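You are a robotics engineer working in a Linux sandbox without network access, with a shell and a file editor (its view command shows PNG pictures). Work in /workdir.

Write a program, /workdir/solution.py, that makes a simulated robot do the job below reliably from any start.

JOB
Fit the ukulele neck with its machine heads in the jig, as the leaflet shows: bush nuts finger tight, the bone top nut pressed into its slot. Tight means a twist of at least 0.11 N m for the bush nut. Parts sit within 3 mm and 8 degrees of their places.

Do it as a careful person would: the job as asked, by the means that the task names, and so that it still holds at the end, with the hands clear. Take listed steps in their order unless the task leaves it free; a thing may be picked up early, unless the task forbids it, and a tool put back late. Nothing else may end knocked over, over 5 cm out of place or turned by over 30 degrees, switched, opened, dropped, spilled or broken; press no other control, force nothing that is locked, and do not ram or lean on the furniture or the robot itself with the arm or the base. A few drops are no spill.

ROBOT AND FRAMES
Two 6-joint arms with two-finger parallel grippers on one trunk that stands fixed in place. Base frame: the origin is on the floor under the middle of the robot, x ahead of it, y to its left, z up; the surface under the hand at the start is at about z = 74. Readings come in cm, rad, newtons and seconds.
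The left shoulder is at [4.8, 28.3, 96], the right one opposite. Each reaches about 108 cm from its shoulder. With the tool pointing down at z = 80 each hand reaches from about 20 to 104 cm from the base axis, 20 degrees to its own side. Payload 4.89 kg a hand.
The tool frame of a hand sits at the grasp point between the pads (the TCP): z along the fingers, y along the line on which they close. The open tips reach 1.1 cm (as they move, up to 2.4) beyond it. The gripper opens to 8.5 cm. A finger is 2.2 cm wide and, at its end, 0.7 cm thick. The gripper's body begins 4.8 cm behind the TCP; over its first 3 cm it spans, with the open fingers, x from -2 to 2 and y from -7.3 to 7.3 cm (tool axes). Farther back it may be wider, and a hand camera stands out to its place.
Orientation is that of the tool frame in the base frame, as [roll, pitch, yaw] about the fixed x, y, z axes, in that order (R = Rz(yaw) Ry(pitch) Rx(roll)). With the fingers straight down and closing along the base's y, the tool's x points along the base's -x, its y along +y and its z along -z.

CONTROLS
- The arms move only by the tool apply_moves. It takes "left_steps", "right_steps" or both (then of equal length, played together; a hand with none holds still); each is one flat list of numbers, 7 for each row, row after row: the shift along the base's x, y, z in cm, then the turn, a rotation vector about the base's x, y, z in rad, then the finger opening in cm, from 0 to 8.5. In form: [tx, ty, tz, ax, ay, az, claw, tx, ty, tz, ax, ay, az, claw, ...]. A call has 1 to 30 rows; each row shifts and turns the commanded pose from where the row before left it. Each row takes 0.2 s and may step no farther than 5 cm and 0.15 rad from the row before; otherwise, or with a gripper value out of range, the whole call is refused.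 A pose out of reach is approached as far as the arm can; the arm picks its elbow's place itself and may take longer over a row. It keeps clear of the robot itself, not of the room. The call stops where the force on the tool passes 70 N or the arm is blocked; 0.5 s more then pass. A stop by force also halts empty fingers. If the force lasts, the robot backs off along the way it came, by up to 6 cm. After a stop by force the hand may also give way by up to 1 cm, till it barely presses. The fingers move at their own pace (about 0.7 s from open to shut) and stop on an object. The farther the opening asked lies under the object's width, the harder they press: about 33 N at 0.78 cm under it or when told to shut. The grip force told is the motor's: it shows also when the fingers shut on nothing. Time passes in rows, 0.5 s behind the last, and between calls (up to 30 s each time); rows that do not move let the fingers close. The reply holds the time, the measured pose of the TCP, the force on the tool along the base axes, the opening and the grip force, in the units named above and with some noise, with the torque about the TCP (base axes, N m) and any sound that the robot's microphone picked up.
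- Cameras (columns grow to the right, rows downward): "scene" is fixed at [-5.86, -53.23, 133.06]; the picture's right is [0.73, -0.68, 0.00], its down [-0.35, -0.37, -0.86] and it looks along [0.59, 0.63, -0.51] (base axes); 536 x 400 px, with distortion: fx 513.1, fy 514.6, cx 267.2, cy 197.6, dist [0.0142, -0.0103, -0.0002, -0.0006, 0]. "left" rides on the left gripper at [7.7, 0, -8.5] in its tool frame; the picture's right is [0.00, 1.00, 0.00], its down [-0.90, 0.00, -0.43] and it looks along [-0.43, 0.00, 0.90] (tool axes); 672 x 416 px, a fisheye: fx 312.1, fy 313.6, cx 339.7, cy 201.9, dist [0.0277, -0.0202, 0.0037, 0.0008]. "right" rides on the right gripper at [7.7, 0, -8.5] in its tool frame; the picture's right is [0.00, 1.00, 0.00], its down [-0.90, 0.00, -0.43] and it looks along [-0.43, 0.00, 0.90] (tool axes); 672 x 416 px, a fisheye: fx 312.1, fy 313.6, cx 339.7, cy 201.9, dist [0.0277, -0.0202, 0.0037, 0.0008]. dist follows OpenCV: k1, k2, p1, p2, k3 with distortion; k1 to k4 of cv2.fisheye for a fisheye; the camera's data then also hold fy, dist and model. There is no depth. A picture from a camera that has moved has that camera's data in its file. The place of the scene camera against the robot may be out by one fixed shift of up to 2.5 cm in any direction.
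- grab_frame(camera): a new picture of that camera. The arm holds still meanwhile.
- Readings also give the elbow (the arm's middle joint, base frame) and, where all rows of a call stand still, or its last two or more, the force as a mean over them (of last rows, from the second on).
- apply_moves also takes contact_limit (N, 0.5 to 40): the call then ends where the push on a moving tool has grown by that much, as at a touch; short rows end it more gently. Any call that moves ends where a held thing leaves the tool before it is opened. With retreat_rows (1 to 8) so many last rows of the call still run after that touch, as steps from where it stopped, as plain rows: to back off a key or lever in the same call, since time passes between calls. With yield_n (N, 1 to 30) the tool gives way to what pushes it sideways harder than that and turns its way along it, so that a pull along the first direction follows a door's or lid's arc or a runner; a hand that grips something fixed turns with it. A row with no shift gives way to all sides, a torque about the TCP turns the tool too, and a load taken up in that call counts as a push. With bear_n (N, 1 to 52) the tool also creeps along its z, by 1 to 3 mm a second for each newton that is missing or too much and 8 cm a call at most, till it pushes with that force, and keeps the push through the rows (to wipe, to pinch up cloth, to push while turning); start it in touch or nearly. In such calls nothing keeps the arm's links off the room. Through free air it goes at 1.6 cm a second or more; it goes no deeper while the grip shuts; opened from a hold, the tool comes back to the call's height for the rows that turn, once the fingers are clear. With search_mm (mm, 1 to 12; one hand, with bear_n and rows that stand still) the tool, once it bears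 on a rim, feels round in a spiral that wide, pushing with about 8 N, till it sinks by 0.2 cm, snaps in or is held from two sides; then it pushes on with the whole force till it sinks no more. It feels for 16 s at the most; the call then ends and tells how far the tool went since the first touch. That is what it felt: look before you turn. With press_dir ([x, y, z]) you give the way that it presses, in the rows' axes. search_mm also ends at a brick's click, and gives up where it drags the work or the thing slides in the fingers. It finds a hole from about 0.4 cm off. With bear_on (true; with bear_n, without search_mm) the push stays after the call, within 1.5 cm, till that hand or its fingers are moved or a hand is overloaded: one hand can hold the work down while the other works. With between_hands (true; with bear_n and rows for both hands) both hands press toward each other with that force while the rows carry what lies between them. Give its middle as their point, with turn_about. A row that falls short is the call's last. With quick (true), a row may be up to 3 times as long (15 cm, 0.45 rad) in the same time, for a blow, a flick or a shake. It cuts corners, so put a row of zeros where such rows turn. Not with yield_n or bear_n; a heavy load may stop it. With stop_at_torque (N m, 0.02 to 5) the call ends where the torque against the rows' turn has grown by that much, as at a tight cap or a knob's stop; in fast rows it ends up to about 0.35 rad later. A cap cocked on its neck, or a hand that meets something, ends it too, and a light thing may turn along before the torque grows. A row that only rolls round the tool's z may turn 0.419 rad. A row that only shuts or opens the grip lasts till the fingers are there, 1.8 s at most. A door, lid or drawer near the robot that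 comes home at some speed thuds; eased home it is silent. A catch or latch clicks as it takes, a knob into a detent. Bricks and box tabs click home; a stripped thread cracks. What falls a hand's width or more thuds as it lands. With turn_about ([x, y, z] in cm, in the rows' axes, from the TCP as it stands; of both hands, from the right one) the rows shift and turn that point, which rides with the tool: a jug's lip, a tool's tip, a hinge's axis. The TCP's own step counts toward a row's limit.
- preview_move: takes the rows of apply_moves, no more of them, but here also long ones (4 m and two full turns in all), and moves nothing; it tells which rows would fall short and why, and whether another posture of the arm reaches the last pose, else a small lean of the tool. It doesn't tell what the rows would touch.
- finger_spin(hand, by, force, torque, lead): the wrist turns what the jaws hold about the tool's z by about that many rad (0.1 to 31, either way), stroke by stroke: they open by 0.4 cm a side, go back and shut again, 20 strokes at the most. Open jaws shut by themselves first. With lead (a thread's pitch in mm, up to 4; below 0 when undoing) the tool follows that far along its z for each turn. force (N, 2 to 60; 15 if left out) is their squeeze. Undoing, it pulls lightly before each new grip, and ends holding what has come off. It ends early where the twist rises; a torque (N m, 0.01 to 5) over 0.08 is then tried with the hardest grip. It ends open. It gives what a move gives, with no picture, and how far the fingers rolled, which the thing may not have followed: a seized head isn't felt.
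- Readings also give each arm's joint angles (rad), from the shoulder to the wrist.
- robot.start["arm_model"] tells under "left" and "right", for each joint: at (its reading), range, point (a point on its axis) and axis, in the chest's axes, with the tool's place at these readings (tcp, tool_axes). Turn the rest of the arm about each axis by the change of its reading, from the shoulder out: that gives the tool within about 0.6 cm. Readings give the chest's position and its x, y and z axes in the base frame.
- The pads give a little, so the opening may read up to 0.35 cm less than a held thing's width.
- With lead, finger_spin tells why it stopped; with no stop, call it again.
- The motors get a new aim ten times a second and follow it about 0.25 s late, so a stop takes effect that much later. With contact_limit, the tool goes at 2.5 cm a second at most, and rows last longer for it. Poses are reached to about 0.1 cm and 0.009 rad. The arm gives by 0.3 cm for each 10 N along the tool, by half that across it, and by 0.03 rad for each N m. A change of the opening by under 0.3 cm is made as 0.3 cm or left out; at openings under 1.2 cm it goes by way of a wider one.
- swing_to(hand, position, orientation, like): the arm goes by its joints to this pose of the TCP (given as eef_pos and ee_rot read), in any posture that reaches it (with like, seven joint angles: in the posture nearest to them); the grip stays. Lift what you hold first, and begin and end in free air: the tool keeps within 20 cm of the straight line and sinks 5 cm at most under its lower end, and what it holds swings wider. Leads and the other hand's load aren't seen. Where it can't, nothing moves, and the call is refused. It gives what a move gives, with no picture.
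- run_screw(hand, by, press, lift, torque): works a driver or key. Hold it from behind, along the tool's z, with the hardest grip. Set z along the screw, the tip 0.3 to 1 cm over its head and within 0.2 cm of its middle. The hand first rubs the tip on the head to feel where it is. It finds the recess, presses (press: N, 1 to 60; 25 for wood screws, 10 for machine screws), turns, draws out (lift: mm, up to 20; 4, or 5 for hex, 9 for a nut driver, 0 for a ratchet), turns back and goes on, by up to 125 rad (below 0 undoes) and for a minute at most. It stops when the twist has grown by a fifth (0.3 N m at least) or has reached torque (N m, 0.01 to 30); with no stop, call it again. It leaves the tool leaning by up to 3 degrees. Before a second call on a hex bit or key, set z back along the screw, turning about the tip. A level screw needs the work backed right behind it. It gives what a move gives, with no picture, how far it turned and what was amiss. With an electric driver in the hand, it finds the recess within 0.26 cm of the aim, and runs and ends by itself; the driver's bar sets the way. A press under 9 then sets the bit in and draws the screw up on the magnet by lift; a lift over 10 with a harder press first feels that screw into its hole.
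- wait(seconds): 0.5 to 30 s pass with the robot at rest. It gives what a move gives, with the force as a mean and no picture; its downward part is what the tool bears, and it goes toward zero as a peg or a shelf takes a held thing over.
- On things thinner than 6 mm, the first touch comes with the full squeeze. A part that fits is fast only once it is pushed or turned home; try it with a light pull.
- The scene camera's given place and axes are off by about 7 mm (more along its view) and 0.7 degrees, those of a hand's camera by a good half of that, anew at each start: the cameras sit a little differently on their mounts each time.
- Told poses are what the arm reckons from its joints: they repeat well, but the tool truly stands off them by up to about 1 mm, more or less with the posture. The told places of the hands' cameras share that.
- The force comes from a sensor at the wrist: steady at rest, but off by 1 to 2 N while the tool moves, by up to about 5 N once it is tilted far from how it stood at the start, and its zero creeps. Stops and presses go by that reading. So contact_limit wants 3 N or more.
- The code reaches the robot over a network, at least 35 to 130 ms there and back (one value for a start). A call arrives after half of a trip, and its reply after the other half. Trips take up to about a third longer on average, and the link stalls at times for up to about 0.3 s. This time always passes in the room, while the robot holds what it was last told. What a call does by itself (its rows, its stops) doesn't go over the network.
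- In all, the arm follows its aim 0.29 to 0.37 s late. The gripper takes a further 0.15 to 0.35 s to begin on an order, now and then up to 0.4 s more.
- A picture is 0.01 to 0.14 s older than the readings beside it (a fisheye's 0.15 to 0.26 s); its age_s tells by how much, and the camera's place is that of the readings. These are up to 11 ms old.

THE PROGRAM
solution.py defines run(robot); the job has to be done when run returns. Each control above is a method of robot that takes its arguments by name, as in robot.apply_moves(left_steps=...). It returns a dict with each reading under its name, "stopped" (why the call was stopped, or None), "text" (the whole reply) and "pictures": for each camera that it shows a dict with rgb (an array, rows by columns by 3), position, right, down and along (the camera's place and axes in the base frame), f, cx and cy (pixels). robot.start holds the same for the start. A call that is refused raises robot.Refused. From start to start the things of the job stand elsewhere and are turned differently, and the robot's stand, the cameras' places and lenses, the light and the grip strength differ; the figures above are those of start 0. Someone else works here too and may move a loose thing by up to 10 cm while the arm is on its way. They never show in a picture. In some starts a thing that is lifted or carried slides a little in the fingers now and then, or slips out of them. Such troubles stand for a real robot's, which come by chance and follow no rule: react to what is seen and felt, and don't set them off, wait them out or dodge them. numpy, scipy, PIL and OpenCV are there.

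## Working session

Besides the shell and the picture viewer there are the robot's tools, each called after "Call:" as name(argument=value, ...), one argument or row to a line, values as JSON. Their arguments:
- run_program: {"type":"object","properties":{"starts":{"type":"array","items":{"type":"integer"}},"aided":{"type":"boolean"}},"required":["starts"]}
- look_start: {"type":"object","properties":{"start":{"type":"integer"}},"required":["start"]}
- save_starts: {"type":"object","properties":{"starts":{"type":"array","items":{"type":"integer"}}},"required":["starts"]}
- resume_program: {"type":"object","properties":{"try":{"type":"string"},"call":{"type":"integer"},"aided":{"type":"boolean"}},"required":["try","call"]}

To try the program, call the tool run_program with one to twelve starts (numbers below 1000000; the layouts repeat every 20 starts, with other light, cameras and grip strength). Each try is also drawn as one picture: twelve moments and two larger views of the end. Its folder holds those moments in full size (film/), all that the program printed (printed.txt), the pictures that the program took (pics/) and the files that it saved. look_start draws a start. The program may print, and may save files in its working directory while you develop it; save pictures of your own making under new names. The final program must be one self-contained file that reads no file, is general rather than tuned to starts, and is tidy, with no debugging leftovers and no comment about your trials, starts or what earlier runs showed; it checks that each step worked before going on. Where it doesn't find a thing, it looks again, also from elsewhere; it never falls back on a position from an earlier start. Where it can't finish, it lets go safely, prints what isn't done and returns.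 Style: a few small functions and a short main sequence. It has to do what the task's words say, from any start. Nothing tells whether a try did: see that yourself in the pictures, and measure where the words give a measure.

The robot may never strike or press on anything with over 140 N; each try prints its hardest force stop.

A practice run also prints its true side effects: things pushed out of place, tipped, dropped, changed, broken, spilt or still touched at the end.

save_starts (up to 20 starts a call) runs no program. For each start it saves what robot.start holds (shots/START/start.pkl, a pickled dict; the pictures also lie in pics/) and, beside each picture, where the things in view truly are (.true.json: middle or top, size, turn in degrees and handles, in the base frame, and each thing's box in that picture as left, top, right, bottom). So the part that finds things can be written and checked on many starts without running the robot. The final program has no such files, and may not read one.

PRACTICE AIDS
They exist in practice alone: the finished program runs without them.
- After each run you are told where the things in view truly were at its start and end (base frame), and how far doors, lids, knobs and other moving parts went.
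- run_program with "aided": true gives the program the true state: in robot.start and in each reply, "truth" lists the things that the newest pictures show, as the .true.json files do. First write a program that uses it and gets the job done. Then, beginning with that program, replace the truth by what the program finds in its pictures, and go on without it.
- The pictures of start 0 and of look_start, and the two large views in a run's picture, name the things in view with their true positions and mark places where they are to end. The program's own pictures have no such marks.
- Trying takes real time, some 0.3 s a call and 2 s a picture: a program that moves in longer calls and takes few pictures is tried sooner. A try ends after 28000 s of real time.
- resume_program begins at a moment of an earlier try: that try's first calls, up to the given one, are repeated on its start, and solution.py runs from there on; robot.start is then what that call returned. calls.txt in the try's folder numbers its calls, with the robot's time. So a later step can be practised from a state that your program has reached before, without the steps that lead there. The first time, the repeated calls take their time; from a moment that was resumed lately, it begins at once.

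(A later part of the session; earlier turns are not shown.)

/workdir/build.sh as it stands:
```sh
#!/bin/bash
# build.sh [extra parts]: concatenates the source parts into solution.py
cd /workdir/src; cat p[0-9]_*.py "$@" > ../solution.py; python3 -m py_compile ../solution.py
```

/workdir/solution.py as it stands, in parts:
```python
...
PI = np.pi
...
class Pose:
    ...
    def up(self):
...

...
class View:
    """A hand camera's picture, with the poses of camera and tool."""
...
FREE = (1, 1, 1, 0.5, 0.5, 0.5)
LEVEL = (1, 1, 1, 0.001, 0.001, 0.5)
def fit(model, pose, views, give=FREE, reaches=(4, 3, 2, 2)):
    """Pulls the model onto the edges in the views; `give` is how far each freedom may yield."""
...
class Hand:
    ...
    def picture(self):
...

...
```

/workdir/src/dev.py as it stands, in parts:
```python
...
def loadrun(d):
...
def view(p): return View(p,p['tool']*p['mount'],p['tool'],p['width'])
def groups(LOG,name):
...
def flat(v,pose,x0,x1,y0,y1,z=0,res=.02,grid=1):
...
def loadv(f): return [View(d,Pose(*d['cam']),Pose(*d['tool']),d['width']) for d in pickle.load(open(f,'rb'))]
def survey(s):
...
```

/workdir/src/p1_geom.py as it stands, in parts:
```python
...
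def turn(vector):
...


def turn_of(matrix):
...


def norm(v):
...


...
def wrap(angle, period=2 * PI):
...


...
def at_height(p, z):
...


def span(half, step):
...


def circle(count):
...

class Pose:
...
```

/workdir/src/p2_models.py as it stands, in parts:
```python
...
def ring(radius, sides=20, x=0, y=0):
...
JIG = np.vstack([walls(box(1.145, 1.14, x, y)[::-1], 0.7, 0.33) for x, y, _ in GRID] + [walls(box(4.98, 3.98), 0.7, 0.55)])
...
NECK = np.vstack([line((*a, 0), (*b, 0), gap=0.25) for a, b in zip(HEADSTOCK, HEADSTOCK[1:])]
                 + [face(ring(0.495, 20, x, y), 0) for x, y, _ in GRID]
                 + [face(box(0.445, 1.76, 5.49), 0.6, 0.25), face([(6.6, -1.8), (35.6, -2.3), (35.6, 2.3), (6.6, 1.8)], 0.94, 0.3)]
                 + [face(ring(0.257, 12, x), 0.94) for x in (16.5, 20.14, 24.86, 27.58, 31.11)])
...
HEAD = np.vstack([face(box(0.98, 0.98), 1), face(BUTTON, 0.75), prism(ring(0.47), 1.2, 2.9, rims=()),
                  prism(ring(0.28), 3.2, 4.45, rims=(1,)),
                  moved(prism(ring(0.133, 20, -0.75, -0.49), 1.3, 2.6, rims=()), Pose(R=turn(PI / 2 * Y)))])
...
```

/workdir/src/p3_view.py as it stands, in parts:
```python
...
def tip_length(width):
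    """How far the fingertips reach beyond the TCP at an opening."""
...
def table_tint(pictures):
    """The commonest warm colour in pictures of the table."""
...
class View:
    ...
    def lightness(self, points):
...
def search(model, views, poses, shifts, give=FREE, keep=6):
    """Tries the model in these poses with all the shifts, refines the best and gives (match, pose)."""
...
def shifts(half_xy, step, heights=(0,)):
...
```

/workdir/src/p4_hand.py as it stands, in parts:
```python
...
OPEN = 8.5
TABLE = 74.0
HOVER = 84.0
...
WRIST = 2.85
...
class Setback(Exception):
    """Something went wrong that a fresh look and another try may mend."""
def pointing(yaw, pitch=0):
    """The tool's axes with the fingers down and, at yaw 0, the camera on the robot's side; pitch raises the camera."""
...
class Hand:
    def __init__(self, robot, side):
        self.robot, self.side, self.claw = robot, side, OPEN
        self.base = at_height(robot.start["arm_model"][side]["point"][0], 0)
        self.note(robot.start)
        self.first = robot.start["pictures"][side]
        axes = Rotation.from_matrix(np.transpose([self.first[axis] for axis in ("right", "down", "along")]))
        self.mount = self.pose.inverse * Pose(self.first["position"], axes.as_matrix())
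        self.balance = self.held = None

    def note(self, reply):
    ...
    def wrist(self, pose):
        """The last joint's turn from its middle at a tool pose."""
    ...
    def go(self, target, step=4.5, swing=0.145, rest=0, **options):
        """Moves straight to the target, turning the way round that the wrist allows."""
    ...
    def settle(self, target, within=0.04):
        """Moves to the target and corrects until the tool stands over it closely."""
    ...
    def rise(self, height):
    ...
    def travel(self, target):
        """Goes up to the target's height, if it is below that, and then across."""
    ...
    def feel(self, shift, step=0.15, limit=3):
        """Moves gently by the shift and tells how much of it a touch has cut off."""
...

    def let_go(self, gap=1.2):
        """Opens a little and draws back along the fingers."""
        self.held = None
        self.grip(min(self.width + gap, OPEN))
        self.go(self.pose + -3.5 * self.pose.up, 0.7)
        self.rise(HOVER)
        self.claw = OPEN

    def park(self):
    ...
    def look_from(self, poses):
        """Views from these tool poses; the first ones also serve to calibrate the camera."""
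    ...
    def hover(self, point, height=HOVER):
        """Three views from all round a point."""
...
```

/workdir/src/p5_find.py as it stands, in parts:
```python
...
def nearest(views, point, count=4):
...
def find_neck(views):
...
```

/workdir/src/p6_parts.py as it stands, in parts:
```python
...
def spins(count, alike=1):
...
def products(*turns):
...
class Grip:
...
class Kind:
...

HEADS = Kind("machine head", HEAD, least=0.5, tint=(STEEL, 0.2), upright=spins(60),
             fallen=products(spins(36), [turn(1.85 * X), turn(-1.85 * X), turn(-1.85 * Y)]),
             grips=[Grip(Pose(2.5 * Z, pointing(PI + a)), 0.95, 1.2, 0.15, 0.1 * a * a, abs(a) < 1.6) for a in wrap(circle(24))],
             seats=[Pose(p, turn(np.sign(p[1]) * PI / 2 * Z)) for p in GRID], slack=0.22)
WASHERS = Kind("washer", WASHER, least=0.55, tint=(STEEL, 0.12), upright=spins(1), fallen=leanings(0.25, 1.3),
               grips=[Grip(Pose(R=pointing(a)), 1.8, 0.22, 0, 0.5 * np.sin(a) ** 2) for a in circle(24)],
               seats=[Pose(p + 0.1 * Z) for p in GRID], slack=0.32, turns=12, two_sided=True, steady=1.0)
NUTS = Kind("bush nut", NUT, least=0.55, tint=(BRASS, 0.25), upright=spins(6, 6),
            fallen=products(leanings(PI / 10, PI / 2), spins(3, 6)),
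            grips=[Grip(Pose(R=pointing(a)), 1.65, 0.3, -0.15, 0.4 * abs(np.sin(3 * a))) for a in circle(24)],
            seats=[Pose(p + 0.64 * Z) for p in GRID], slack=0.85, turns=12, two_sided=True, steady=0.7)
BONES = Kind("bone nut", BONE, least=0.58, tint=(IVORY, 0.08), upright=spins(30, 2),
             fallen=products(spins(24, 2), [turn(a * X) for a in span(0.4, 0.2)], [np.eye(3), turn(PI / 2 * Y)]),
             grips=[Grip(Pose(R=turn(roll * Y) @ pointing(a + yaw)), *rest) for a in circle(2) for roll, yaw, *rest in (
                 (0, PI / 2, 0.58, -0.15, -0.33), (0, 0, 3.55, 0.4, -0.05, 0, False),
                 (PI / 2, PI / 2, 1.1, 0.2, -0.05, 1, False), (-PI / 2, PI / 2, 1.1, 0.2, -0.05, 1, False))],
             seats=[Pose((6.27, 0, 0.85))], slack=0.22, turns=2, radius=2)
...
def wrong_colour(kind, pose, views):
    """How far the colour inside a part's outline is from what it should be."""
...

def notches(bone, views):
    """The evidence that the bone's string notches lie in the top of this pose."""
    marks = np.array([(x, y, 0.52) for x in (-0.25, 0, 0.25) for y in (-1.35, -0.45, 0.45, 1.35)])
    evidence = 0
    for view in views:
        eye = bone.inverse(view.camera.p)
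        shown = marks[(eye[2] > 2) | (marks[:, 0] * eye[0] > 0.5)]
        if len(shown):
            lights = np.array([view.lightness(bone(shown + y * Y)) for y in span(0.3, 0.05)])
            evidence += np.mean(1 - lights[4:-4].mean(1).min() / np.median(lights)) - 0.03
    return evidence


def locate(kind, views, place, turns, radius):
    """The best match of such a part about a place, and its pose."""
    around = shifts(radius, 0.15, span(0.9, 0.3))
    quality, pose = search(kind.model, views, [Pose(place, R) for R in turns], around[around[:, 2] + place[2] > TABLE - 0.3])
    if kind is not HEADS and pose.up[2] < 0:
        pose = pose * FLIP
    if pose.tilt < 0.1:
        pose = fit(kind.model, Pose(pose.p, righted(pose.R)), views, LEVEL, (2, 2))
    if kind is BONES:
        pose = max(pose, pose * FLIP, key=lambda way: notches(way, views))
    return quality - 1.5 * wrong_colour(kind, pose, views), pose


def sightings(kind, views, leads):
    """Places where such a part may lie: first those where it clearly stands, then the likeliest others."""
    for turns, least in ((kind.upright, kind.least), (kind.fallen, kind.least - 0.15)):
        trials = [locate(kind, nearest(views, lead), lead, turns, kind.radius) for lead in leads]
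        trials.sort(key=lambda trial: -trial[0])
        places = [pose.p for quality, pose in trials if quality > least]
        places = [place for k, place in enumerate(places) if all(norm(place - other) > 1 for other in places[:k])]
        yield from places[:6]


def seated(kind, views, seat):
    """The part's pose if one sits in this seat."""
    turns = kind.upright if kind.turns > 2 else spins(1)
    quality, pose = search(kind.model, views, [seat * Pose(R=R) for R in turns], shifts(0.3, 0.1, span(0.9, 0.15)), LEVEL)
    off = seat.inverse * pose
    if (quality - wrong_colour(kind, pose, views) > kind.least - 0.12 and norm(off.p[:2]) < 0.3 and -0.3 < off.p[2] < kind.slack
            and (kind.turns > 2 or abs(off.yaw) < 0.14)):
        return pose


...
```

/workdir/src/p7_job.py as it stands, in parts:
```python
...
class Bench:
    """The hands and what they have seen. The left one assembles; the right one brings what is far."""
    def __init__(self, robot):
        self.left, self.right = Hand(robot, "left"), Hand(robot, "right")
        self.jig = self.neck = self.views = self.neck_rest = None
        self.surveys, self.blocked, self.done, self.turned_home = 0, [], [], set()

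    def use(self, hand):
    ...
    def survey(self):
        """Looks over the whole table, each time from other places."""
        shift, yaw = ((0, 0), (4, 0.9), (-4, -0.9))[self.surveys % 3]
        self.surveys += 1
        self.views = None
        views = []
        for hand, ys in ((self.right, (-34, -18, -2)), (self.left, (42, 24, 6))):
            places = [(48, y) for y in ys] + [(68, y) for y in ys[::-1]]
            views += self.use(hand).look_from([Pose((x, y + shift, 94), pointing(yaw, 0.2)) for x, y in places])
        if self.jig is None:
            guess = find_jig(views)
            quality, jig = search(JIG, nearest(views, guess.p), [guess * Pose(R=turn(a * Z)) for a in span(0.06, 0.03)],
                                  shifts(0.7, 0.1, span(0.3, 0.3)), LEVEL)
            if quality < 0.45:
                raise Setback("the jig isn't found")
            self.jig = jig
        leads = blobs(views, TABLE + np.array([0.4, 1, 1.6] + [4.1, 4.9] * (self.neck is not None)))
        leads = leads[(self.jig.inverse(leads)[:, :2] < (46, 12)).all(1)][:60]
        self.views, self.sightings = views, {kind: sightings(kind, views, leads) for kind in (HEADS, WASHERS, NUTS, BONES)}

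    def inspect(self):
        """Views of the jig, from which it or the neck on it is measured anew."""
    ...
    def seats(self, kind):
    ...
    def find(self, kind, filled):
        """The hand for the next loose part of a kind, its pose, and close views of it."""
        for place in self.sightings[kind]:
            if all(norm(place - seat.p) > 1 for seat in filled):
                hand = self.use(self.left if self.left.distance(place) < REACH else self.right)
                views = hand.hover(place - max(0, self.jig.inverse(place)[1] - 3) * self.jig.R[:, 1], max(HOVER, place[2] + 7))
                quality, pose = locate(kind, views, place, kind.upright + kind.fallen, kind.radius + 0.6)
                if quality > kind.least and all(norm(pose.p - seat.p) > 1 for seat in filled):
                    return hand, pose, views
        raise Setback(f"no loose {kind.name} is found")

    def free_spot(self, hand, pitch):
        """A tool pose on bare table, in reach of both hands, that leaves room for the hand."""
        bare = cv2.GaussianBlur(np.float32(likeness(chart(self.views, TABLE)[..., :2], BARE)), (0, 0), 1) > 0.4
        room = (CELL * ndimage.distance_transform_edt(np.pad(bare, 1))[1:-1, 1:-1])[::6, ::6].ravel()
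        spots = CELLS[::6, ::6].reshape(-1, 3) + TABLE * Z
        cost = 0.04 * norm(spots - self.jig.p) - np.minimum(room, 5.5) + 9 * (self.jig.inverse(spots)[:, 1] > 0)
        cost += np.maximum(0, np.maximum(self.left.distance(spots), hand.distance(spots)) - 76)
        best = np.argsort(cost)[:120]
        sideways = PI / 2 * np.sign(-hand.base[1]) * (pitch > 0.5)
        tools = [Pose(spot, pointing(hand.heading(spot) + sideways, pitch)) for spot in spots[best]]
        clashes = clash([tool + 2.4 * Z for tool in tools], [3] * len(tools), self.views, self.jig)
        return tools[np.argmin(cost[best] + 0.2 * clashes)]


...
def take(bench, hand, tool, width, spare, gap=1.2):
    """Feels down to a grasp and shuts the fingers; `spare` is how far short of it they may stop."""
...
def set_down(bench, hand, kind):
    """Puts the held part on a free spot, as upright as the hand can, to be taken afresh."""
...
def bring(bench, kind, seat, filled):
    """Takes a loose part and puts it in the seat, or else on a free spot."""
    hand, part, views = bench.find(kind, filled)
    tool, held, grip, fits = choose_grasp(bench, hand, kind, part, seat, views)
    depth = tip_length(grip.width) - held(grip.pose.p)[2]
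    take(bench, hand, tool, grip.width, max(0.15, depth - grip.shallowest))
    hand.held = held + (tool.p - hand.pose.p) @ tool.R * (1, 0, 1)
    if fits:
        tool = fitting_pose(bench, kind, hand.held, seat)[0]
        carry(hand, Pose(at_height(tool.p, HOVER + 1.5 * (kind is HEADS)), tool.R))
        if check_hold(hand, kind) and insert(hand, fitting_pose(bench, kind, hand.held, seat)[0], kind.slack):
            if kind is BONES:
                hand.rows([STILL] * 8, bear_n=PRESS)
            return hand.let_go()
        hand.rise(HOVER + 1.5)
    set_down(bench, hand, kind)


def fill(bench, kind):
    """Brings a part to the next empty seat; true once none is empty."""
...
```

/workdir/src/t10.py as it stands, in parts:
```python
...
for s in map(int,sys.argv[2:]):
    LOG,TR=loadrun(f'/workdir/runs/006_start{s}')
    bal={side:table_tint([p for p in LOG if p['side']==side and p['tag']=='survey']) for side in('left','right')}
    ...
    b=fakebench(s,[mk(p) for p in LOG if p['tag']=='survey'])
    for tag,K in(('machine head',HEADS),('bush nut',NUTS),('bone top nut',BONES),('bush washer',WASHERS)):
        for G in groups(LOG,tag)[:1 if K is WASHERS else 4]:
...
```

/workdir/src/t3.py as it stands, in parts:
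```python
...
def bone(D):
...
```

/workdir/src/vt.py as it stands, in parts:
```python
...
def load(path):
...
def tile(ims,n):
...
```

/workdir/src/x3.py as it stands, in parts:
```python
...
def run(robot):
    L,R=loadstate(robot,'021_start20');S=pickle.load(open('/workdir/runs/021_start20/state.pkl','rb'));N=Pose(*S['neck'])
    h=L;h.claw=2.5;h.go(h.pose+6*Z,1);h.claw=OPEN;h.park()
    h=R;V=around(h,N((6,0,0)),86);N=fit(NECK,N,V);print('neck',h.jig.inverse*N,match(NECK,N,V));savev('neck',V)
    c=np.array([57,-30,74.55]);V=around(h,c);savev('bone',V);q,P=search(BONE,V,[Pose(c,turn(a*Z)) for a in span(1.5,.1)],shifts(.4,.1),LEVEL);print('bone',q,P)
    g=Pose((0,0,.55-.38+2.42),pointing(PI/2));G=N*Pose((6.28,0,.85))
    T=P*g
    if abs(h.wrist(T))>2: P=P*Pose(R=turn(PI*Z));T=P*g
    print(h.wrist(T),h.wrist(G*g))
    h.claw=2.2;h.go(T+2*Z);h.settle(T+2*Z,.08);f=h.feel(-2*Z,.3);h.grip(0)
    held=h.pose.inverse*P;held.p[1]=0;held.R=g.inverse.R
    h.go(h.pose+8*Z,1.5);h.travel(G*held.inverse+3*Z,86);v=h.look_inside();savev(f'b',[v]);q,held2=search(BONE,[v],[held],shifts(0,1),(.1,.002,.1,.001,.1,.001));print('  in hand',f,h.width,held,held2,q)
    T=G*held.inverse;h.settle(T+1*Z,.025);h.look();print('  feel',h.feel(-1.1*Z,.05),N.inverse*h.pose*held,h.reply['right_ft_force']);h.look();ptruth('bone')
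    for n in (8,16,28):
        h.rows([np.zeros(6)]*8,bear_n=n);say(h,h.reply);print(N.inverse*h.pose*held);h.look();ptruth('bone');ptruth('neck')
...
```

View /workdir/v/a.png

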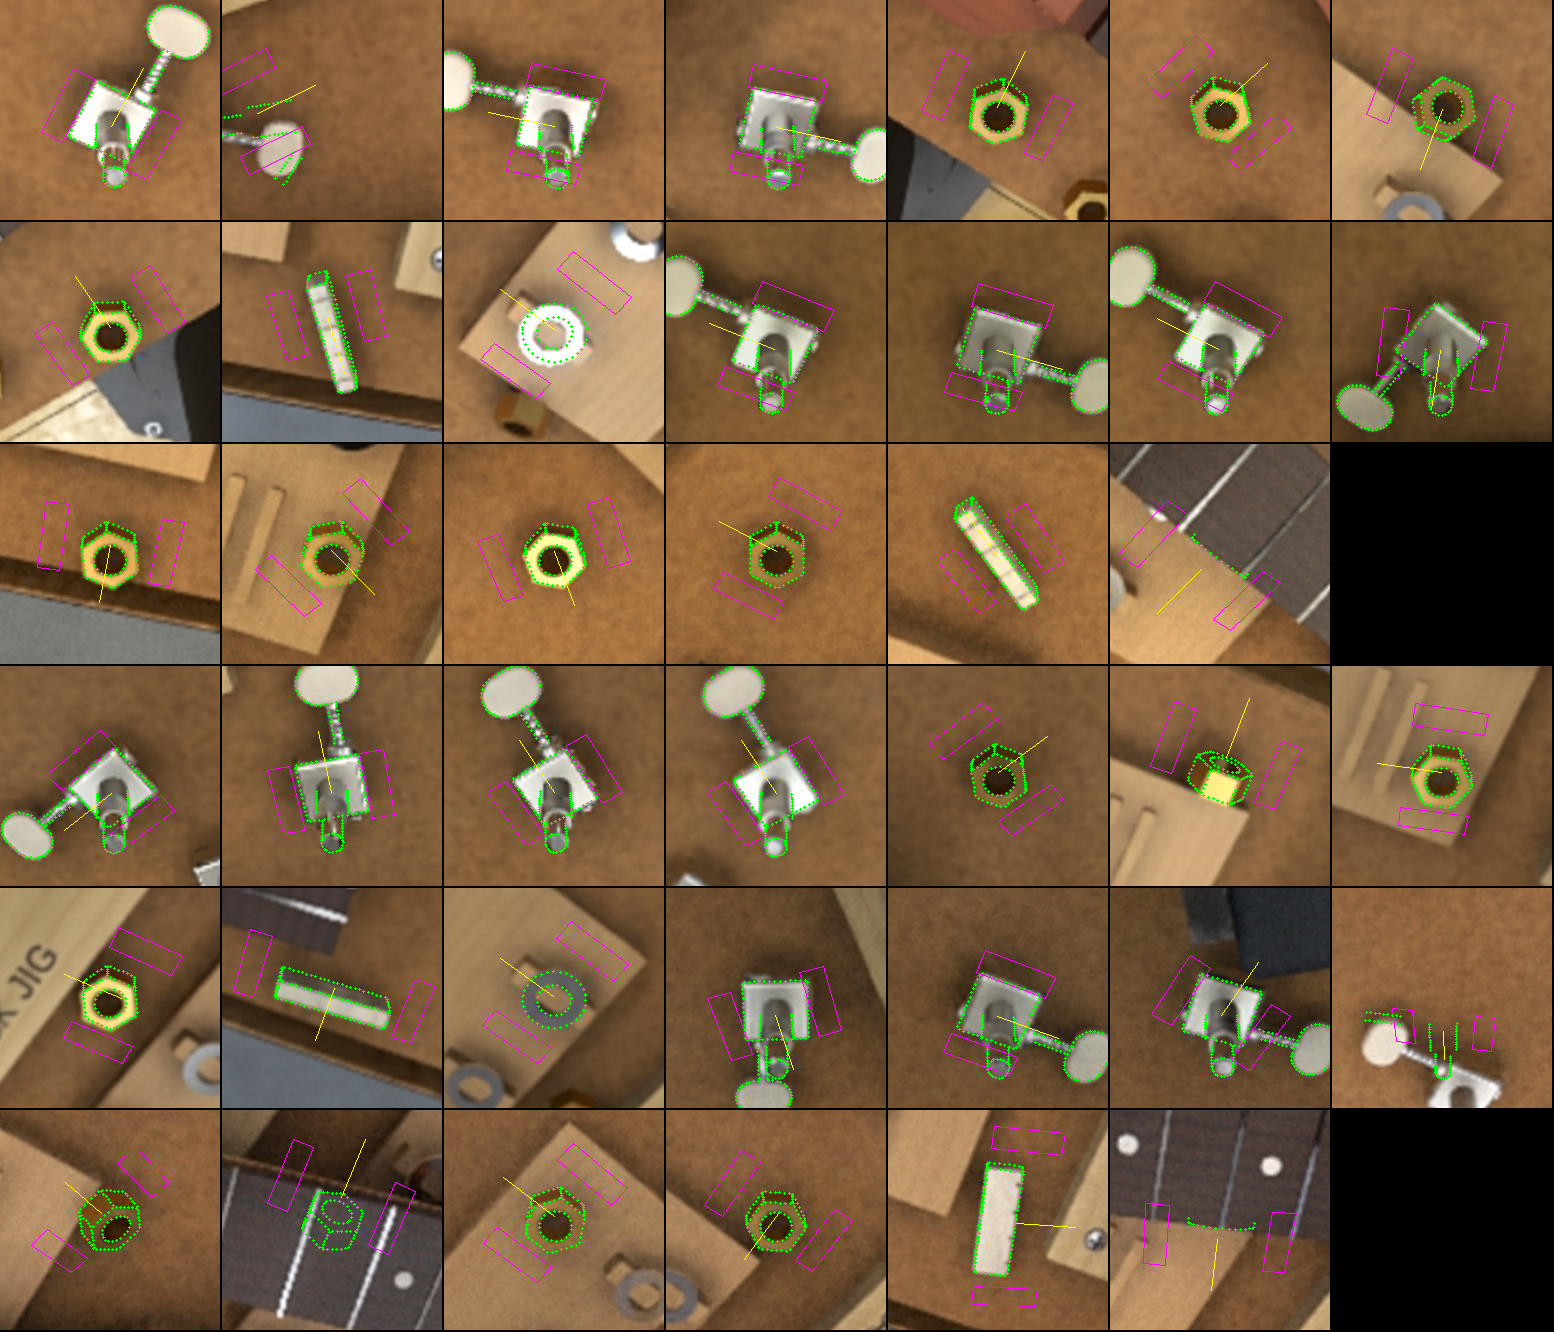

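```bash
cd /workdir/src; cat > t11.py <<'E'
exec(open('dev.py').read())
ims=[]
for s in (0,1,2,12):
    LOG,TR=loadrun(f'/workdir/runs/006_start{s}')
    bal={side:table_tint([p for p in LOG if p['side']==side and p['tag']=='survey']) for side in('left','right')}
    def mk(p): v=view(p);v.balance=bal[p['side']];return v
    G=groups(LOG,'bone top nut')[0];V=[mk(p) for p in G];c=at_height(G[0]['tool'].p,74.6)
    q,P=locate(BONES,V,c,BONES.upright+BONES.fallen,1.5)
    if s==2 and P.tilt>2: P=P*FLIP
    for v in V:
        if s!=12: ims.append(flat(v,P*Pose(R=turn(PI/2*Z)),-2.2,2.2,-.9,.9,.55,.01,0))
        else: ims.append(flat(v,P*Pose(R=turn(np.sign(P.R[2,0])*PI/2*Y)@turn(PI/2*Z)),-2.2,2.2,-.9,.9,.29,.01,0))
        marks=np.array([(x,y,.52) for x in(-.2,0,.2) for y in(-1.35,-.45,.45,1.35)])
        print(s,np.array([v.lightness(P(marks+y*Y)).mean() for y in span(.3,.05)]).round(0))
cv2.imwrite('/workdir/v/a.png',tile(ims,3))
E
python3 t11.py
```

```text
0 [83. 83. 82. 79. 75. 73. 74. 78. 81. 82. 82. 82. 83.]
0 [80. 81. 80. 80. 77. 73. 71. 72. 74. 76. 77. 78. 79.]
0 [92. 92. 91. 91. 87. 82. 78. 80. 85. 89. 91. 92. 92.]
1 [89. 89. 89. 89. 87. 83. 78. 77. 81. 85. 88. 89. 89.]
1 [82. 81. 81. 79. 78. 77. 78. 79. 79. 80. 80. 81. 82.]
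1 [87. 87. 86. 84. 81. 78. 80. 82. 85. 86. 86. 86. 87.]
2 [73. 73. 73. 72. 72. 71. 72. 72. 72. 72. 72. 73. 73.]
2 [70. 71. 71. 70. 67. 64. 64. 65. 67. 69. 70. 70. 70.]
2 [80. 80. 79. 78. 78. 77. 76. 76. 77. 79. 79. 80. 80.]
12 [67. 65. 62. 60. 59. 61. 64. 67. 70. 70. 70. 69. 68.]
12 [82. 82. 82. 82. 81. 79. 77. 77. 79. 81. 81. 82. 82.]
12 [66. 68. 69. 69. 68. 66. 63. 60. 58. 58. 60. 63. 66.]
```

View /workdir/v/a.png

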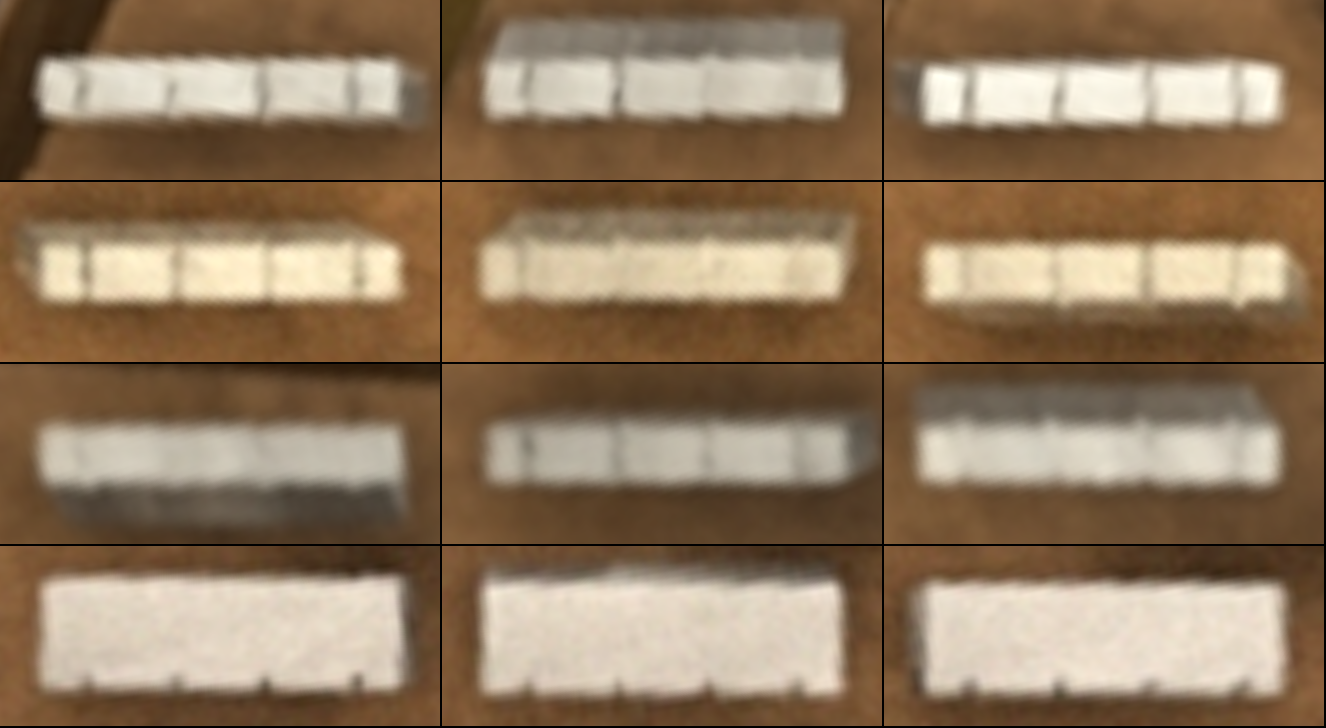

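```bash
cd /workdir/src
python3 - <<'E'
s=open('p6_parts.py').read()
a=s.index("def notches");b=s.index("def locate")
s=s[:a]+'''def notches(bone, views):
    """The evidence that the bone's string notches, which show as dark lines or nicks, lie in the top of this pose."""
    if bone.up[2] < -0.5:
        return 0
    across = (-0.15, 0, 0.15) if bone.up[2] > 0.5 else (0.29 * np.sign(bone.R[2, 0]),)
    marks = np.array([(x, y, 0.5) for x in across for y in (-1.35, -0.45, 0.45, 1.35)])
    lights = np.array([[view.lightness(bone(marks + y * Y)).mean() for y in span(0.3, 0.05)] for view in views])
    return np.max(1 - lights[:, 4:-4].min(1) / lights[:, [0, 1, -2, -1]].mean(1)) - 0.03


'''+s[b:]
s=s.replace("HEAD, least=0.5,","HEAD, least=0.42,").replace("WASHER, least=0.55","WASHER, least=0.45").replace("NUT, least=0.55","NUT, least=0.4").replace("BONE, least=0.58","BONE, least=0.52")
s=s.replace("((kind.upright, kind.least), (kind.fallen, kind.least - 0.15))","((kind.upright, kind.least + 0.12), (kind.fallen, kind.least - 0.05))")
s=s.replace("kind.least - 0.12 and","kind.least and")
open('p6_parts.py','w').write(s)
E
cat > p8_neck.py <<'E'
# ---------------------------------------------------------------- the neck

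NECK_SEAT = Pose(2.48 * Z)
NECK_GRIPS = [Pose((14.5, 0, tip_length(4) - 0.35), pointing(yaw)) for yaw in (PI, 0)]


def locate_neck(views, guess):
    turns = products([turn(a * Z) @ guess.R for a in span(0.06, 0.03)], [turn(a * Y) for a in span(0.09, 0.03)],
                     [turn(a * X) for a in span(0.24, 0.24)])
    quality, neck = search(NECK, views, [Pose(guess.p, R) for R in turns], shifts(1.2, 0.15, span(1.5, 0.3)))
    if quality < 0.4:
        raise Setback("the neck isn't found")
    return neck


def take_neck(bench, guess):
    """Grips the neck at its centre of weight."""
    hand = bench.use(bench.right)
    neck = locate_neck(hand.hover(guess(6 * X), HOVER + 3), guess)
    grip = min(NECK_GRIPS, key=lambda grip: abs(hand.wrist(neck * grip)) > WRIST)
    take(bench, hand, neck * grip, 3.95, 0.6, gap=2.5)
    hand.held = hand.pose.inverse * neck
    hand.held.p[1] = -hand.held.R[1] @ at_height(grip.p, 0)
    bench.neck_rest = bench.neck_rest or neck


def carry_neck(bench, goal):
    """Brings the neck level and high above a pose, turning it in front of the jig."""
    hand, height = bench.right, bench.jig.p[2] + 6.4
    neck = hand.pose * hand.held
    way = [Pose(at_height(neck.p, height), neck.R), Pose(at_height(neck.p, height), turn(neck.yaw * Z))]
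    if abs(wrap(neck.yaw - goal.yaw)) > 0.4:
        way += [Pose(at_height(bench.jig((14.5, -18, 0)), height), turn(yaw * Z)) * Pose(-14.5 * X) for yaw in (neck.yaw, goal.yaw)]
    for pose in way + [Pose(at_height(goal.p, height), turn(goal.yaw * Z))]:
        hand.go(pose * hand.held.inverse, 1.5, 0.07)
        if hand.width < 3:
            raise Setback("the neck has slipped out")


def look_beside(bench):
    """Two views of the pockets from the side away from the heel."""
    return bench.left.look_from([bench.jig * Pose((-2, 0, 11.8), pointing(yaw)) for yaw in (-0.8, 0.8)])


def lower_neck(bench, goal):
    """Brings the holes over the posts under the left hand's eye and lowers the neck onto them."""
    hand = bench.right
    for _ in range(4):
        neck = locate_neck(look_beside(bench), hand.pose * hand.held)
        hand.held = hand.pose.inverse * neck
        off = goal.inverse * neck
        hand.settle((goal + 3.4 * Z) * hand.held.inverse)
        if norm(off.p[:2]) < 0.15 and norm(turn_of(off.R)) < 0.02:
            break
    tool = goal * hand.held.inverse
    if hand.feel(-2.4 * Z, 0.2) > 0.3 + 1.0:
        return False
    for aside in [(0, 0)] + ring(0.08, 4) + ring(0.16, 6):
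        hand.settle(Pose(at_height(tool.p + at_height(aside, 0), hand.pose.p[2] + 0.15), tool.R))
        if hand.feel((tool.p[2] - 0.3 - hand.pose.p[2]) * Z, 0.1) < 0.55:
            return True
    return False


def put_neck_back(bench):
    hand = bench.right
    hand.rise(HOVER)
    bench.left.park()
    carry_neck(bench, bench.neck_rest)
    hand.feel((TABLE + 1.2 - (hand.pose * hand.held).p[2]) * Z, 0.25)
    hand.let_go(2.2)


def fit_neck(bench):
    """Puts the neck on the posts; true once it is seen there."""
    bench.inspect()
    if bench.neck is not None:
        return True
    guess = find_neck(bench.views)
    guess = locate_neck(nearest(bench.views, guess(5 * X), 5), guess)
    if norm((guess.p - bench.jig.p)[:2]) < 9:
        take_neck(bench, guess)
        put_neck_back(bench)
        raise Setback("the neck lay askew on the jig")
    if fill(bench, HEADS):
        views = look_beside(bench)
        jig = search(JIG, views, [bench.jig], shifts(0.2, 0.1), LEVEL)[1]
        posts = [fit(HEAD, jig * seat, views, (1, 1, 0.001, 0.001, 0.001, 0.5)).p for seat in HEADS.seats]
        take_neck(bench, guess)
        goal = Pose(np.mean(posts, 0), jig.R) * NECK_SEAT
        carry_neck(bench, goal)
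        if not lower_neck(bench, goal):
            put_neck_back(bench)
            raise Setback("the neck caught on the posts")
        bench.right.let_go(2.2)
        bench.left.rise(HOVER + 10)
    return False


# ---------------------------------------------------------------- tightening and pressing

TWIST = 0.17
PRESS = 26


def tighten(bench):
    """Turns the next loose nut on; true once all have reached the torque and sit on their washers."""
    hand, views = bench.left, bench.inspect()
    for k, seat in enumerate(bench.seats(NUTS)):
        nut = seated(NUTS, views, seat)
        if nut is None:
            return fill(bench, NUTS) and False
        high = (nut.p - seat.p)[2] > 0.25
        if k in bench.turned_home and not high:
            continue
        tool = min((Pose(at_height(seat.p, nut.p[2] + tip_length(1.6) - 0.15), pointing(nut.yaw + a)) for a in circle(6)),
                   key=lambda tool: abs(hand.wrist(tool)))
        hand.claw = 2.7
        hand.travel(Pose(at_height(tool.p, HOVER), tool.R))
        hand.settle(tool + 2.2 * Z, 0.07)
        hand.feel(-2.2 * Z, 0.3)
        hand.settle(tool)
        if k in bench.turned_home:
            bench.turned_home.remove(k)
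            hand.spin(-5, 1.0)
        elif hand.spin(31, TWIST):
            bench.turned_home.add(k)
        hand.let_go(0.3)
        return False
    return True


# ---------------------------------------------------------------- the job

def recover(bench):
    """Puts down whatever is still held and raises the hands."""
    for hand in (bench.left, bench.right):
        if hand.held is not None and hand.width > 0.3 and hand.claw == 0:
            hand.rise(HOVER + 1.5)
            if hand.kind is None:
                put_neck_back(bench)
            else:
                set_down(bench, hand, hand.kind)
        hand.held = None
        hand.rise(HOVER + 2)
        hand.claw = OPEN


def persist(bench, step, tries):
    """Repeats a step until it finds its work done, looking over the table anew after each setback."""
    for _ in range(tries):
        try:
            if bench.views is None:
                recover(bench)
                bench.survey()
            if step(bench):
                return True
        except (Setback, bench.left.robot.Refused) as setback:
            print(f"Trying again: {setback}")
            bench.views = None
    return False


STEPS = (("machine heads into the jig", partial(fill, kind=HEADS), 24), ("neck onto the posts", fit_neck, 14),
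         ("washers onto the posts", partial(fill, kind=WASHERS), 22), ("bush nuts onto the posts", partial(fill, kind=NUTS), 24),
         ("bush nuts tight", tighten, 28), ("bone nut into its slot", partial(fill, kind=BONES), 12))


def run(robot):
    bench = Bench(robot)
    for k, (name, step, tries) in enumerate(STEPS):
        if not persist(bench, step, tries):
            print("Not done:", "; ".join(name for name, *_ in STEPS[k:]))
            break
        print("Done:", name)
    recover(bench)
    bench.left.park()
    bench.right.park()
E
python3 - <<'E'
s=open('/workdir/src/p4_hand.py').read()
s=s.replace('''    def let_go(''','''    def spin(self, angle, torque):
        """Turns a nut with a thread of 1 mm; true if that ended at the torque."""
        self.note(self.robot.finger_spin(hand=self.side, by=angle, force=15, torque=torque, lead=float(np.sign(angle))))
        return "torque" in (self.reply["stopped"] or "")

    def let_go(''').replace("self.balance = self.held = None","self.balance = self.held = self.kind = None")
open('/workdir/src/p4_hand.py','w').write(s)
s=open('/workdir/src/p7_job.py').read()
s=s.replace("    hand.held = held + (tool.p","    hand.kind, hand.held = kind, held + (tool.p")
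s=s.replace("""        self.views = None
        views = []""","""        views = []""")
s=s.replace("""    def free_spot(self, hand, pitch):""","""    def free_spot(self, hand, pitch):""")
open('/workdir/src/p7_job.py','w').write(s)
s=open('/workdir/src/p8_neck.py').read()
s=s.replace("    hand.held = hand.pose.inverse * neck\n    hand.held.p[1]","    hand.kind, hand.held = None, hand.pose.inverse * neck\n    hand.held.p[1]")
s=s.replace("            if bench.views is None:\n","            if bench.stale:\n").replace("            bench.views = None\n","            bench.stale = True\n")
open('/workdir/src/p8_neck.py','w').write(s)
s=open('/workdir/src/p7_job.py').read()
s=s.replace("self.surveys, self.blocked, self.done, self.turned_home = 0, [], [], set()","self.stale, self.surveys, self.blocked, self.turned_home = True, 0, [], set()")
s=s.replace("        self.views, self.sightings = views, {kind: sightings(kind, views, leads) for kind in (HEADS, WASHERS, NUTS, BONES)}\n","        self.sightings = {kind: sightings(kind, views, leads) for kind in (HEADS, WASHERS, NUTS, BONES)}\n        self.views, self.stale = views, False\n")
open('/workdir/src/p7_job.py','w').write(s)
E
cat > t12.py <<'E'
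exec(open('dev.py').read())
S=pickle.load(open('/workdir/runs/021_start20/state.pkl','rb'));J=Pose(*S['jig']['left'])
SV,_=survey(0)
for f in glob.glob('/workdir/runs/0*_start20/heads.pkl')[-1:]+['/workdir/runs/'+a for a in('021_start20/neck.pkl','021_start20/washers.pkl','024_start20/neck.pkl','024_start20/done.pkl')]:
    V=loadv(f);bal=table_tint([dict(rgb=v.rgb) for v in V])
    for v in V: v.balance=bal
    q,N=search(NECK,V,[J*NECK_SEAT*Pose(R=turn(a*Z)) for a in span(.04,.02)],shifts(.3,.1,span(.3,.15)),LEVEL);print(f,bal,'neck',round(q,2),J.inverse*N,'jig',search(JIG,V,[J],shifts(.3,.1),LEVEL)[0])
    for K in(HEADS,WASHERS,NUTS,BONES):
        o=[]
        for seat in K.seats:
            seat=(J if K is HEADS else N)*seat;turns=K.upright if K.turns>2 else spins(1)
            q,P=search(K.model,V,[seat*Pose(R=R) for R in turns],shifts(.3,.1,span(.9,.15)),LEVEL);o.append(f"{q:.2f} c{wrong_colour(K,P,V):.2f} {(seat.inverse*P).p.round(2)}{'*' if seated(K,V,seat) else ''}")
        print('   ',K.name,' | '.join(o))
E
python3 t12.py;  python3 t10.py /tmp/a.png 0 1 2 12 | grep bone
```

```text
/workdir/runs/019_start20/heads.pkl [np.float64(0.295), np.float64(0.43999999999999995)] neck 0.22 <[0.24 0.36 2.48] yaw 1.7 tilt 0.0> jig 0.5202777184191838
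    machine head 0.64 c0.00 [ 0.05  0.01 -0.03]* | 0.65 c0.00 [ 0.02  0.02 -0.02]* | 0.62 c0.00 [-0.05 -0.03  0.  ]* | 0.59 c0.00 [ 0.01 -0.06  0.01]*
    washer 0.30 c0.00 [-0.41 -0.13 -0.92] | 0.29 c0.00 [ 0.14 -0.25 -0.02] | 0.26 c0.00 [ 0.34 -0.21 -0.28] | 0.32 c0.00 [-0.31 -0.19 -0.56]
    bush nut 0.31 c0.22 [-0.25 -0.04 -0.78] | 0.35 c0.23 [ 0.12 -0.23 -1.09] | 0.31 c0.22 [ 0.26 -0.22 -1.12] | 0.34 c0.22 [-0.29 -0.15 -0.68]
    bone nut 0.07 c0.14 [ 0.29 -0.08  1.01]
/workdir/runs/021_start20/neck.pkl [np.float64(0.29000000000000004), np.float64(0.43999999999999995)] neck 0.63 <[ 0.03 -0.03  2.48] yaw -0.1 tilt 0.0> jig 0.2397223873005068
    machine head 0.46 c0.05 [ 0.04  0.03 -0.02] | 0.47 c0.04 [ 0.03  0.04 -0.01]* | 0.47 c0.11 [-0.01 -0.03  0.01] | 0.47 c0.03 [ 0.04 -0.02  0.  ]*
    washer 0.25 c0.21 [0.11 0.07 1.14] | 0.23 c0.29 [-0.02  0.06  0.87] | 0.26 c0.17 [-0.02  0.11  0.54] | 0.30 c0.30 [ 0.04  0.48 -0.07]
    bush nut 0.22 c0.08 [-0.06  0.06  0.41] | 0.23 c0.10 [0.11 0.04 0.38] | 0.26 c0.11 [-0.31  0.04  0.32] | 0.24 c0.10 [-0.04  0.16  0.34]
    bone nut 0.42 c0.53 [-0.05 -0.06 -0.88]
/workdir/runs/021_start20/washers.pkl [np.float64(0.29000000000000004), np.float64(0.43999999999999995)] neck 0.61 <[ 0.09 -0.04  2.5 ] yaw -0.1 tilt 0.0> jig 0.2552020144544579
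    machine head 0.45 c0.00 [0.06 0.06 0.  ]* | 0.43 c0.00 [0.03 0.04 0.  ]* | 0.45 c0.00 [-0.01 -0.04  0.03]* | 0.45 c0.00 [ 0.04 -0.04  0.02]*
    washer 0.60 c0.00 [-0.03 -0.02 -0.04]* | 0.63 c0.00 [-0.02  0.01 -0.04]* | 0.64 c0.00 [-0.08  0.03 -0.03]* | 0.62 c0.00 [-0.06  0.01 -0.05]*
    bush nut 0.39 c0.27 [-0.01 -0.02 -0.63] | 0.39 c0.27 [ 0.05 -0.   -0.39] | 0.34 c0.24 [-0.03 -0.02 -0.31] | 0.36 c0.18 [-0.08  0.1  -0.51]
    bone nut 0.43 c0.54 [-0.05 -0.06 -0.9 ]
/workdir/runs/024_start20/neck.pkl [np.float64(0.35), np.float64(0.495)] neck 0.54 <[-0.02 -0.03  2.52] yaw 0.9 tilt 0.0> jig 0.24561866991801257
    machine head 0.40 c0.15 [0.06 0.05 0.14] | 0.42 c0.08 [0.02 0.03 0.09] | 0.44 c0.00 [ 0.   -0.01  0.07]* | 0.41 c0.00 [-0.01 -0.    0.06]
    washer 0.40 c0.42 [0.   0.03 0.93] | 0.38 c0.45 [0.01 0.02 0.96] | 0.57 c0.00 [-0.   -0.   -0.05]* | 0.63 c0.00 [ 0.01 -0.01 -0.03]*
    bush nut 0.67 c0.00 [ 0.01  0.04 -0.  ]* | 0.66 c0.00 [ 0.    0.01 -0.03]* | 0.34 c0.18 [-0.05  0.01 -0.31] | 0.35 c0.14 [ 0.06 -0.03 -0.11]
    bone nut 0.28 c0.62 [-0.25 -0.18  0.98]
/workdir/runs/024_start20/done.pkl [np.float64(0.345), np.float64(0.49)] neck 0.5 <[-0.03 -0.04  2.51] yaw 0.9 tilt 0.0> jig 0.2242888199718336
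    machine head 0.39 c0.09 [0.07 0.03 0.12] | 0.41 c0.11 [ 0.02 -0.03  0.01] | 0.41 c0.00 [ 0.   -0.02  0.1 ] | 0.40 c0.13 [-0.03  0.01  0.09]
    washer 0.43 c0.44 [-0.    0.04  0.9 ] | 0.42 c0.46 [-0.05 -0.01  0.86] | 0.57 c0.03 [-0.02 -0.01 -0.04]* | 0.66 c0.06 [ 0.   -0.   -0.02]*
    bush nut 0.68 c0.00 [-0.    0.05 -0.01]* | 0.67 c0.00 [-0.02  0.01 -0.03]* | 0.33 c0.12 [-0.05  0.   -0.26] | 0.37 c0.08 [-0.01  0.   -0.26]
    bone nut 0.59 c0.00 [ 0.01 -0.01 -0.02]*
0 bone nut 0.69 <[ 56.94 -30.04  74.7 ] yaw 26.8 tilt 0.0> right w 0.58 False pitch -0.0 held [0.6  0.   2.57] rel [-0.  0.] clash 0.2 t 1.4 0.0 (np.float32(0.12), 0)
1 bone nut 0.77 <[ 41.19 -27.86  74.55] yaw 58.9 tilt 0.0> left w 0.58 True pitch 0.0 held [0.2  0.   2.57] rel [-0.  0.] clash 0.0 t 1.3 0.0 (np.float32(0.11), 0)
2 bone nut 0.7 <[ 43.86 -25.62  74.62] yaw 93.6 tilt 0.0> left w 3.55 False pitch -0.0 held [0.   0.   1.91] rel [-0.  0.] clash 0.0 t 1.4 0.0 (np.float32(0.07), 0)
12 bone nut 0.73 <[ 61.63 -17.68  74.26] yaw -178.6 tilt 91.4> left w 3.55 False pitch -0.12 held [-0.6   0.    2.29] rel [1.22 0.26] clash 2.0 t 1.4 0.0 (np.float32(0.18), np.float32(-0.02))
```

```bash
cd /workdir/src; df -h /workdir | tail -1; du -sh ../runs; ls ../runs/025_start20/pics | head -8; cat > x5.py <<'E'


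# ---- dev logging
import pickle, time, os, traceback
np.set_printoptions(suppress=True,precision=2,linewidth=250)
Pose.__repr__=lambda s:f"<{s.p.round(2)} y{np.degrees(s.yaw):.1f} t{np.degrees(s.tilt):.1f}>"
Kind.__repr__=lambda s:s.name
Grip.__repr__=lambda s:f"grip{s.width}"
Hand.__repr__=lambda s:s.side
Bench.__repr__=lambda s:''
View.__repr__=lambda s:f"#{s.index}"
DEV=dict(calls=0,time=0,truth=[],views=[],pics=0,t0=time.time())
def log(*a):
    with open('log.txt','a') as f: print(f"[{DEV['calls']} {DEV['time']:.0f}s]",*a,file=f)
def short(x):
    if isinstance(x,(float,np.floating)): return f"{x:.2f}"
    if isinstance(x,(list,tuple)): return '['+','.join(map(short,x))+']' if len(x)<8 else f'[{len(x)}]'
    return repr(x) if not isinstance(x,np.bool_) else str(x)
def traced(f,when=lambda *a,**k:True,args=True):
    def g(*a,**k):
        try: r=f(*a,**k)
        except Exception as e:
            log(f.__name__,*(map(short,a) if args else ()),'RAISED',repr(e)[:200]);raise
        if when(*a,**k): log(f.__name__,*(map(short,a) if args else ()),'->',short(r))
        return r
    return g
def tr(name): return ' '.join(f"{t['centre']}y{t['yaw']:.0f}t{t['tilt']:.0f}" for t in DEV['truth'] if name in t['name'] and 'stand' not in t['name'])
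_view=View.__init__
def _init(self,picture,camera,tool=None,width=None,balance=0):
    _view(self,picture,camera,tool,width,balance);self.index=picture.get('index')
    if tool is not None:
        with open('views.pkl','ab') as f: pickle.dump(dict({k:picture[k] for k in('f','fy','cx','cy','dist','index')},cam=(camera.p,camera.R),tool=(tool.p,tool.R),width=width,balance=balance,truth=[t for t in picture['truth'] if any(n in t['name'] for n in('machine','bush','bone','ukulele'))]),f)
View.__init__=_init
_search=search
def search(model,views,poses,shifts,give=FREE,keep=6):
    r=_search(model,views,poses,shifts,give,keep);who=traceback.extract_stack(limit=2)[0].name
    if who=='seated': DEV.setdefault('seat',[]).append(f"{r[0]:.2f}{(poses[0].inverse*r[1]).p}")
    elif who!='locate': log('   search',who,short(views),short(r))
    return r
_seated=seated
def seated(kind,views,seat):
    r=_seated(kind,views,seat);log('   seated',kind,DEV['seat'].pop(),r is not None);return r
locate=traced(locate,lambda kind,views,place,turns,radius:radius>kind.radius)
for n in('choose_grasp','take','check_hold','insert','set_down','lower_neck','take_neck','put_neck_back'): globals()[n]=traced(globals()[n],args=n in('take','set_down'))
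Hand.feel=traced(Hand.feel);Hand.spin=traced(Hand.spin);Bench.free_spot=traced(Bench.free_spot);Bench.survey=traced(Bench.survey)
_inspect=Bench.inspect
def inspect(self):
    r=_inspect(self);log('INSPECT',self.jig,self.neck and self.jig.inverse*self.neck,'truth neck',tr('ukulele neck'),f"real {time.time()-DEV['t0']:.0f}");return r
Bench.inspect=inspect
def watch(robot):
    def wrap_call(name):
        f=getattr(robot,name)
        def g(**k):
            r=f(**k);DEV['calls']+=1;DEV['time']=r.get('time',DEV['time'])
            if name=='grab_frame':
                DEV['truth']=r.get('truth',[]);r['pictures'][k['camera']].update(index=DEV['calls'],truth=DEV['truth'])
            heard=[l for l in r['text'].split('\n') if l.startswith('heard')] if name!='grab_frame' else []
            if heard or r['stopped'] and 'as much as was asked' not in r['stopped']: log('   !!',name,r['stopped'],heard)
            if name=='finger_spin': log('   spin',[l for l in r['text'].split('\n') if not l.startswith(('left_j','left_el','right_','chest','left j'))])
            return r
        setattr(robot,name,g)
    for name in('apply_moves','grab_frame','finger_spin'): wrap_call(name)
_run=run
def run(robot):
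    watch(robot)
    try: _run(robot)
    finally: log('END',f"real {time.time()-DEV['t0']:.0f}")
E
cd ..; ./build.sh x5.py; wc solution.py
```

```text
/dev/vda        252G  2.4G   79G   3% /
886M	../runs
000_left.json
000_left.png
000_right.json
000_right.png
000_scene.json
000_scene.png
006_left.json
006_left.png
 1174  6829 55545 solution.py
```

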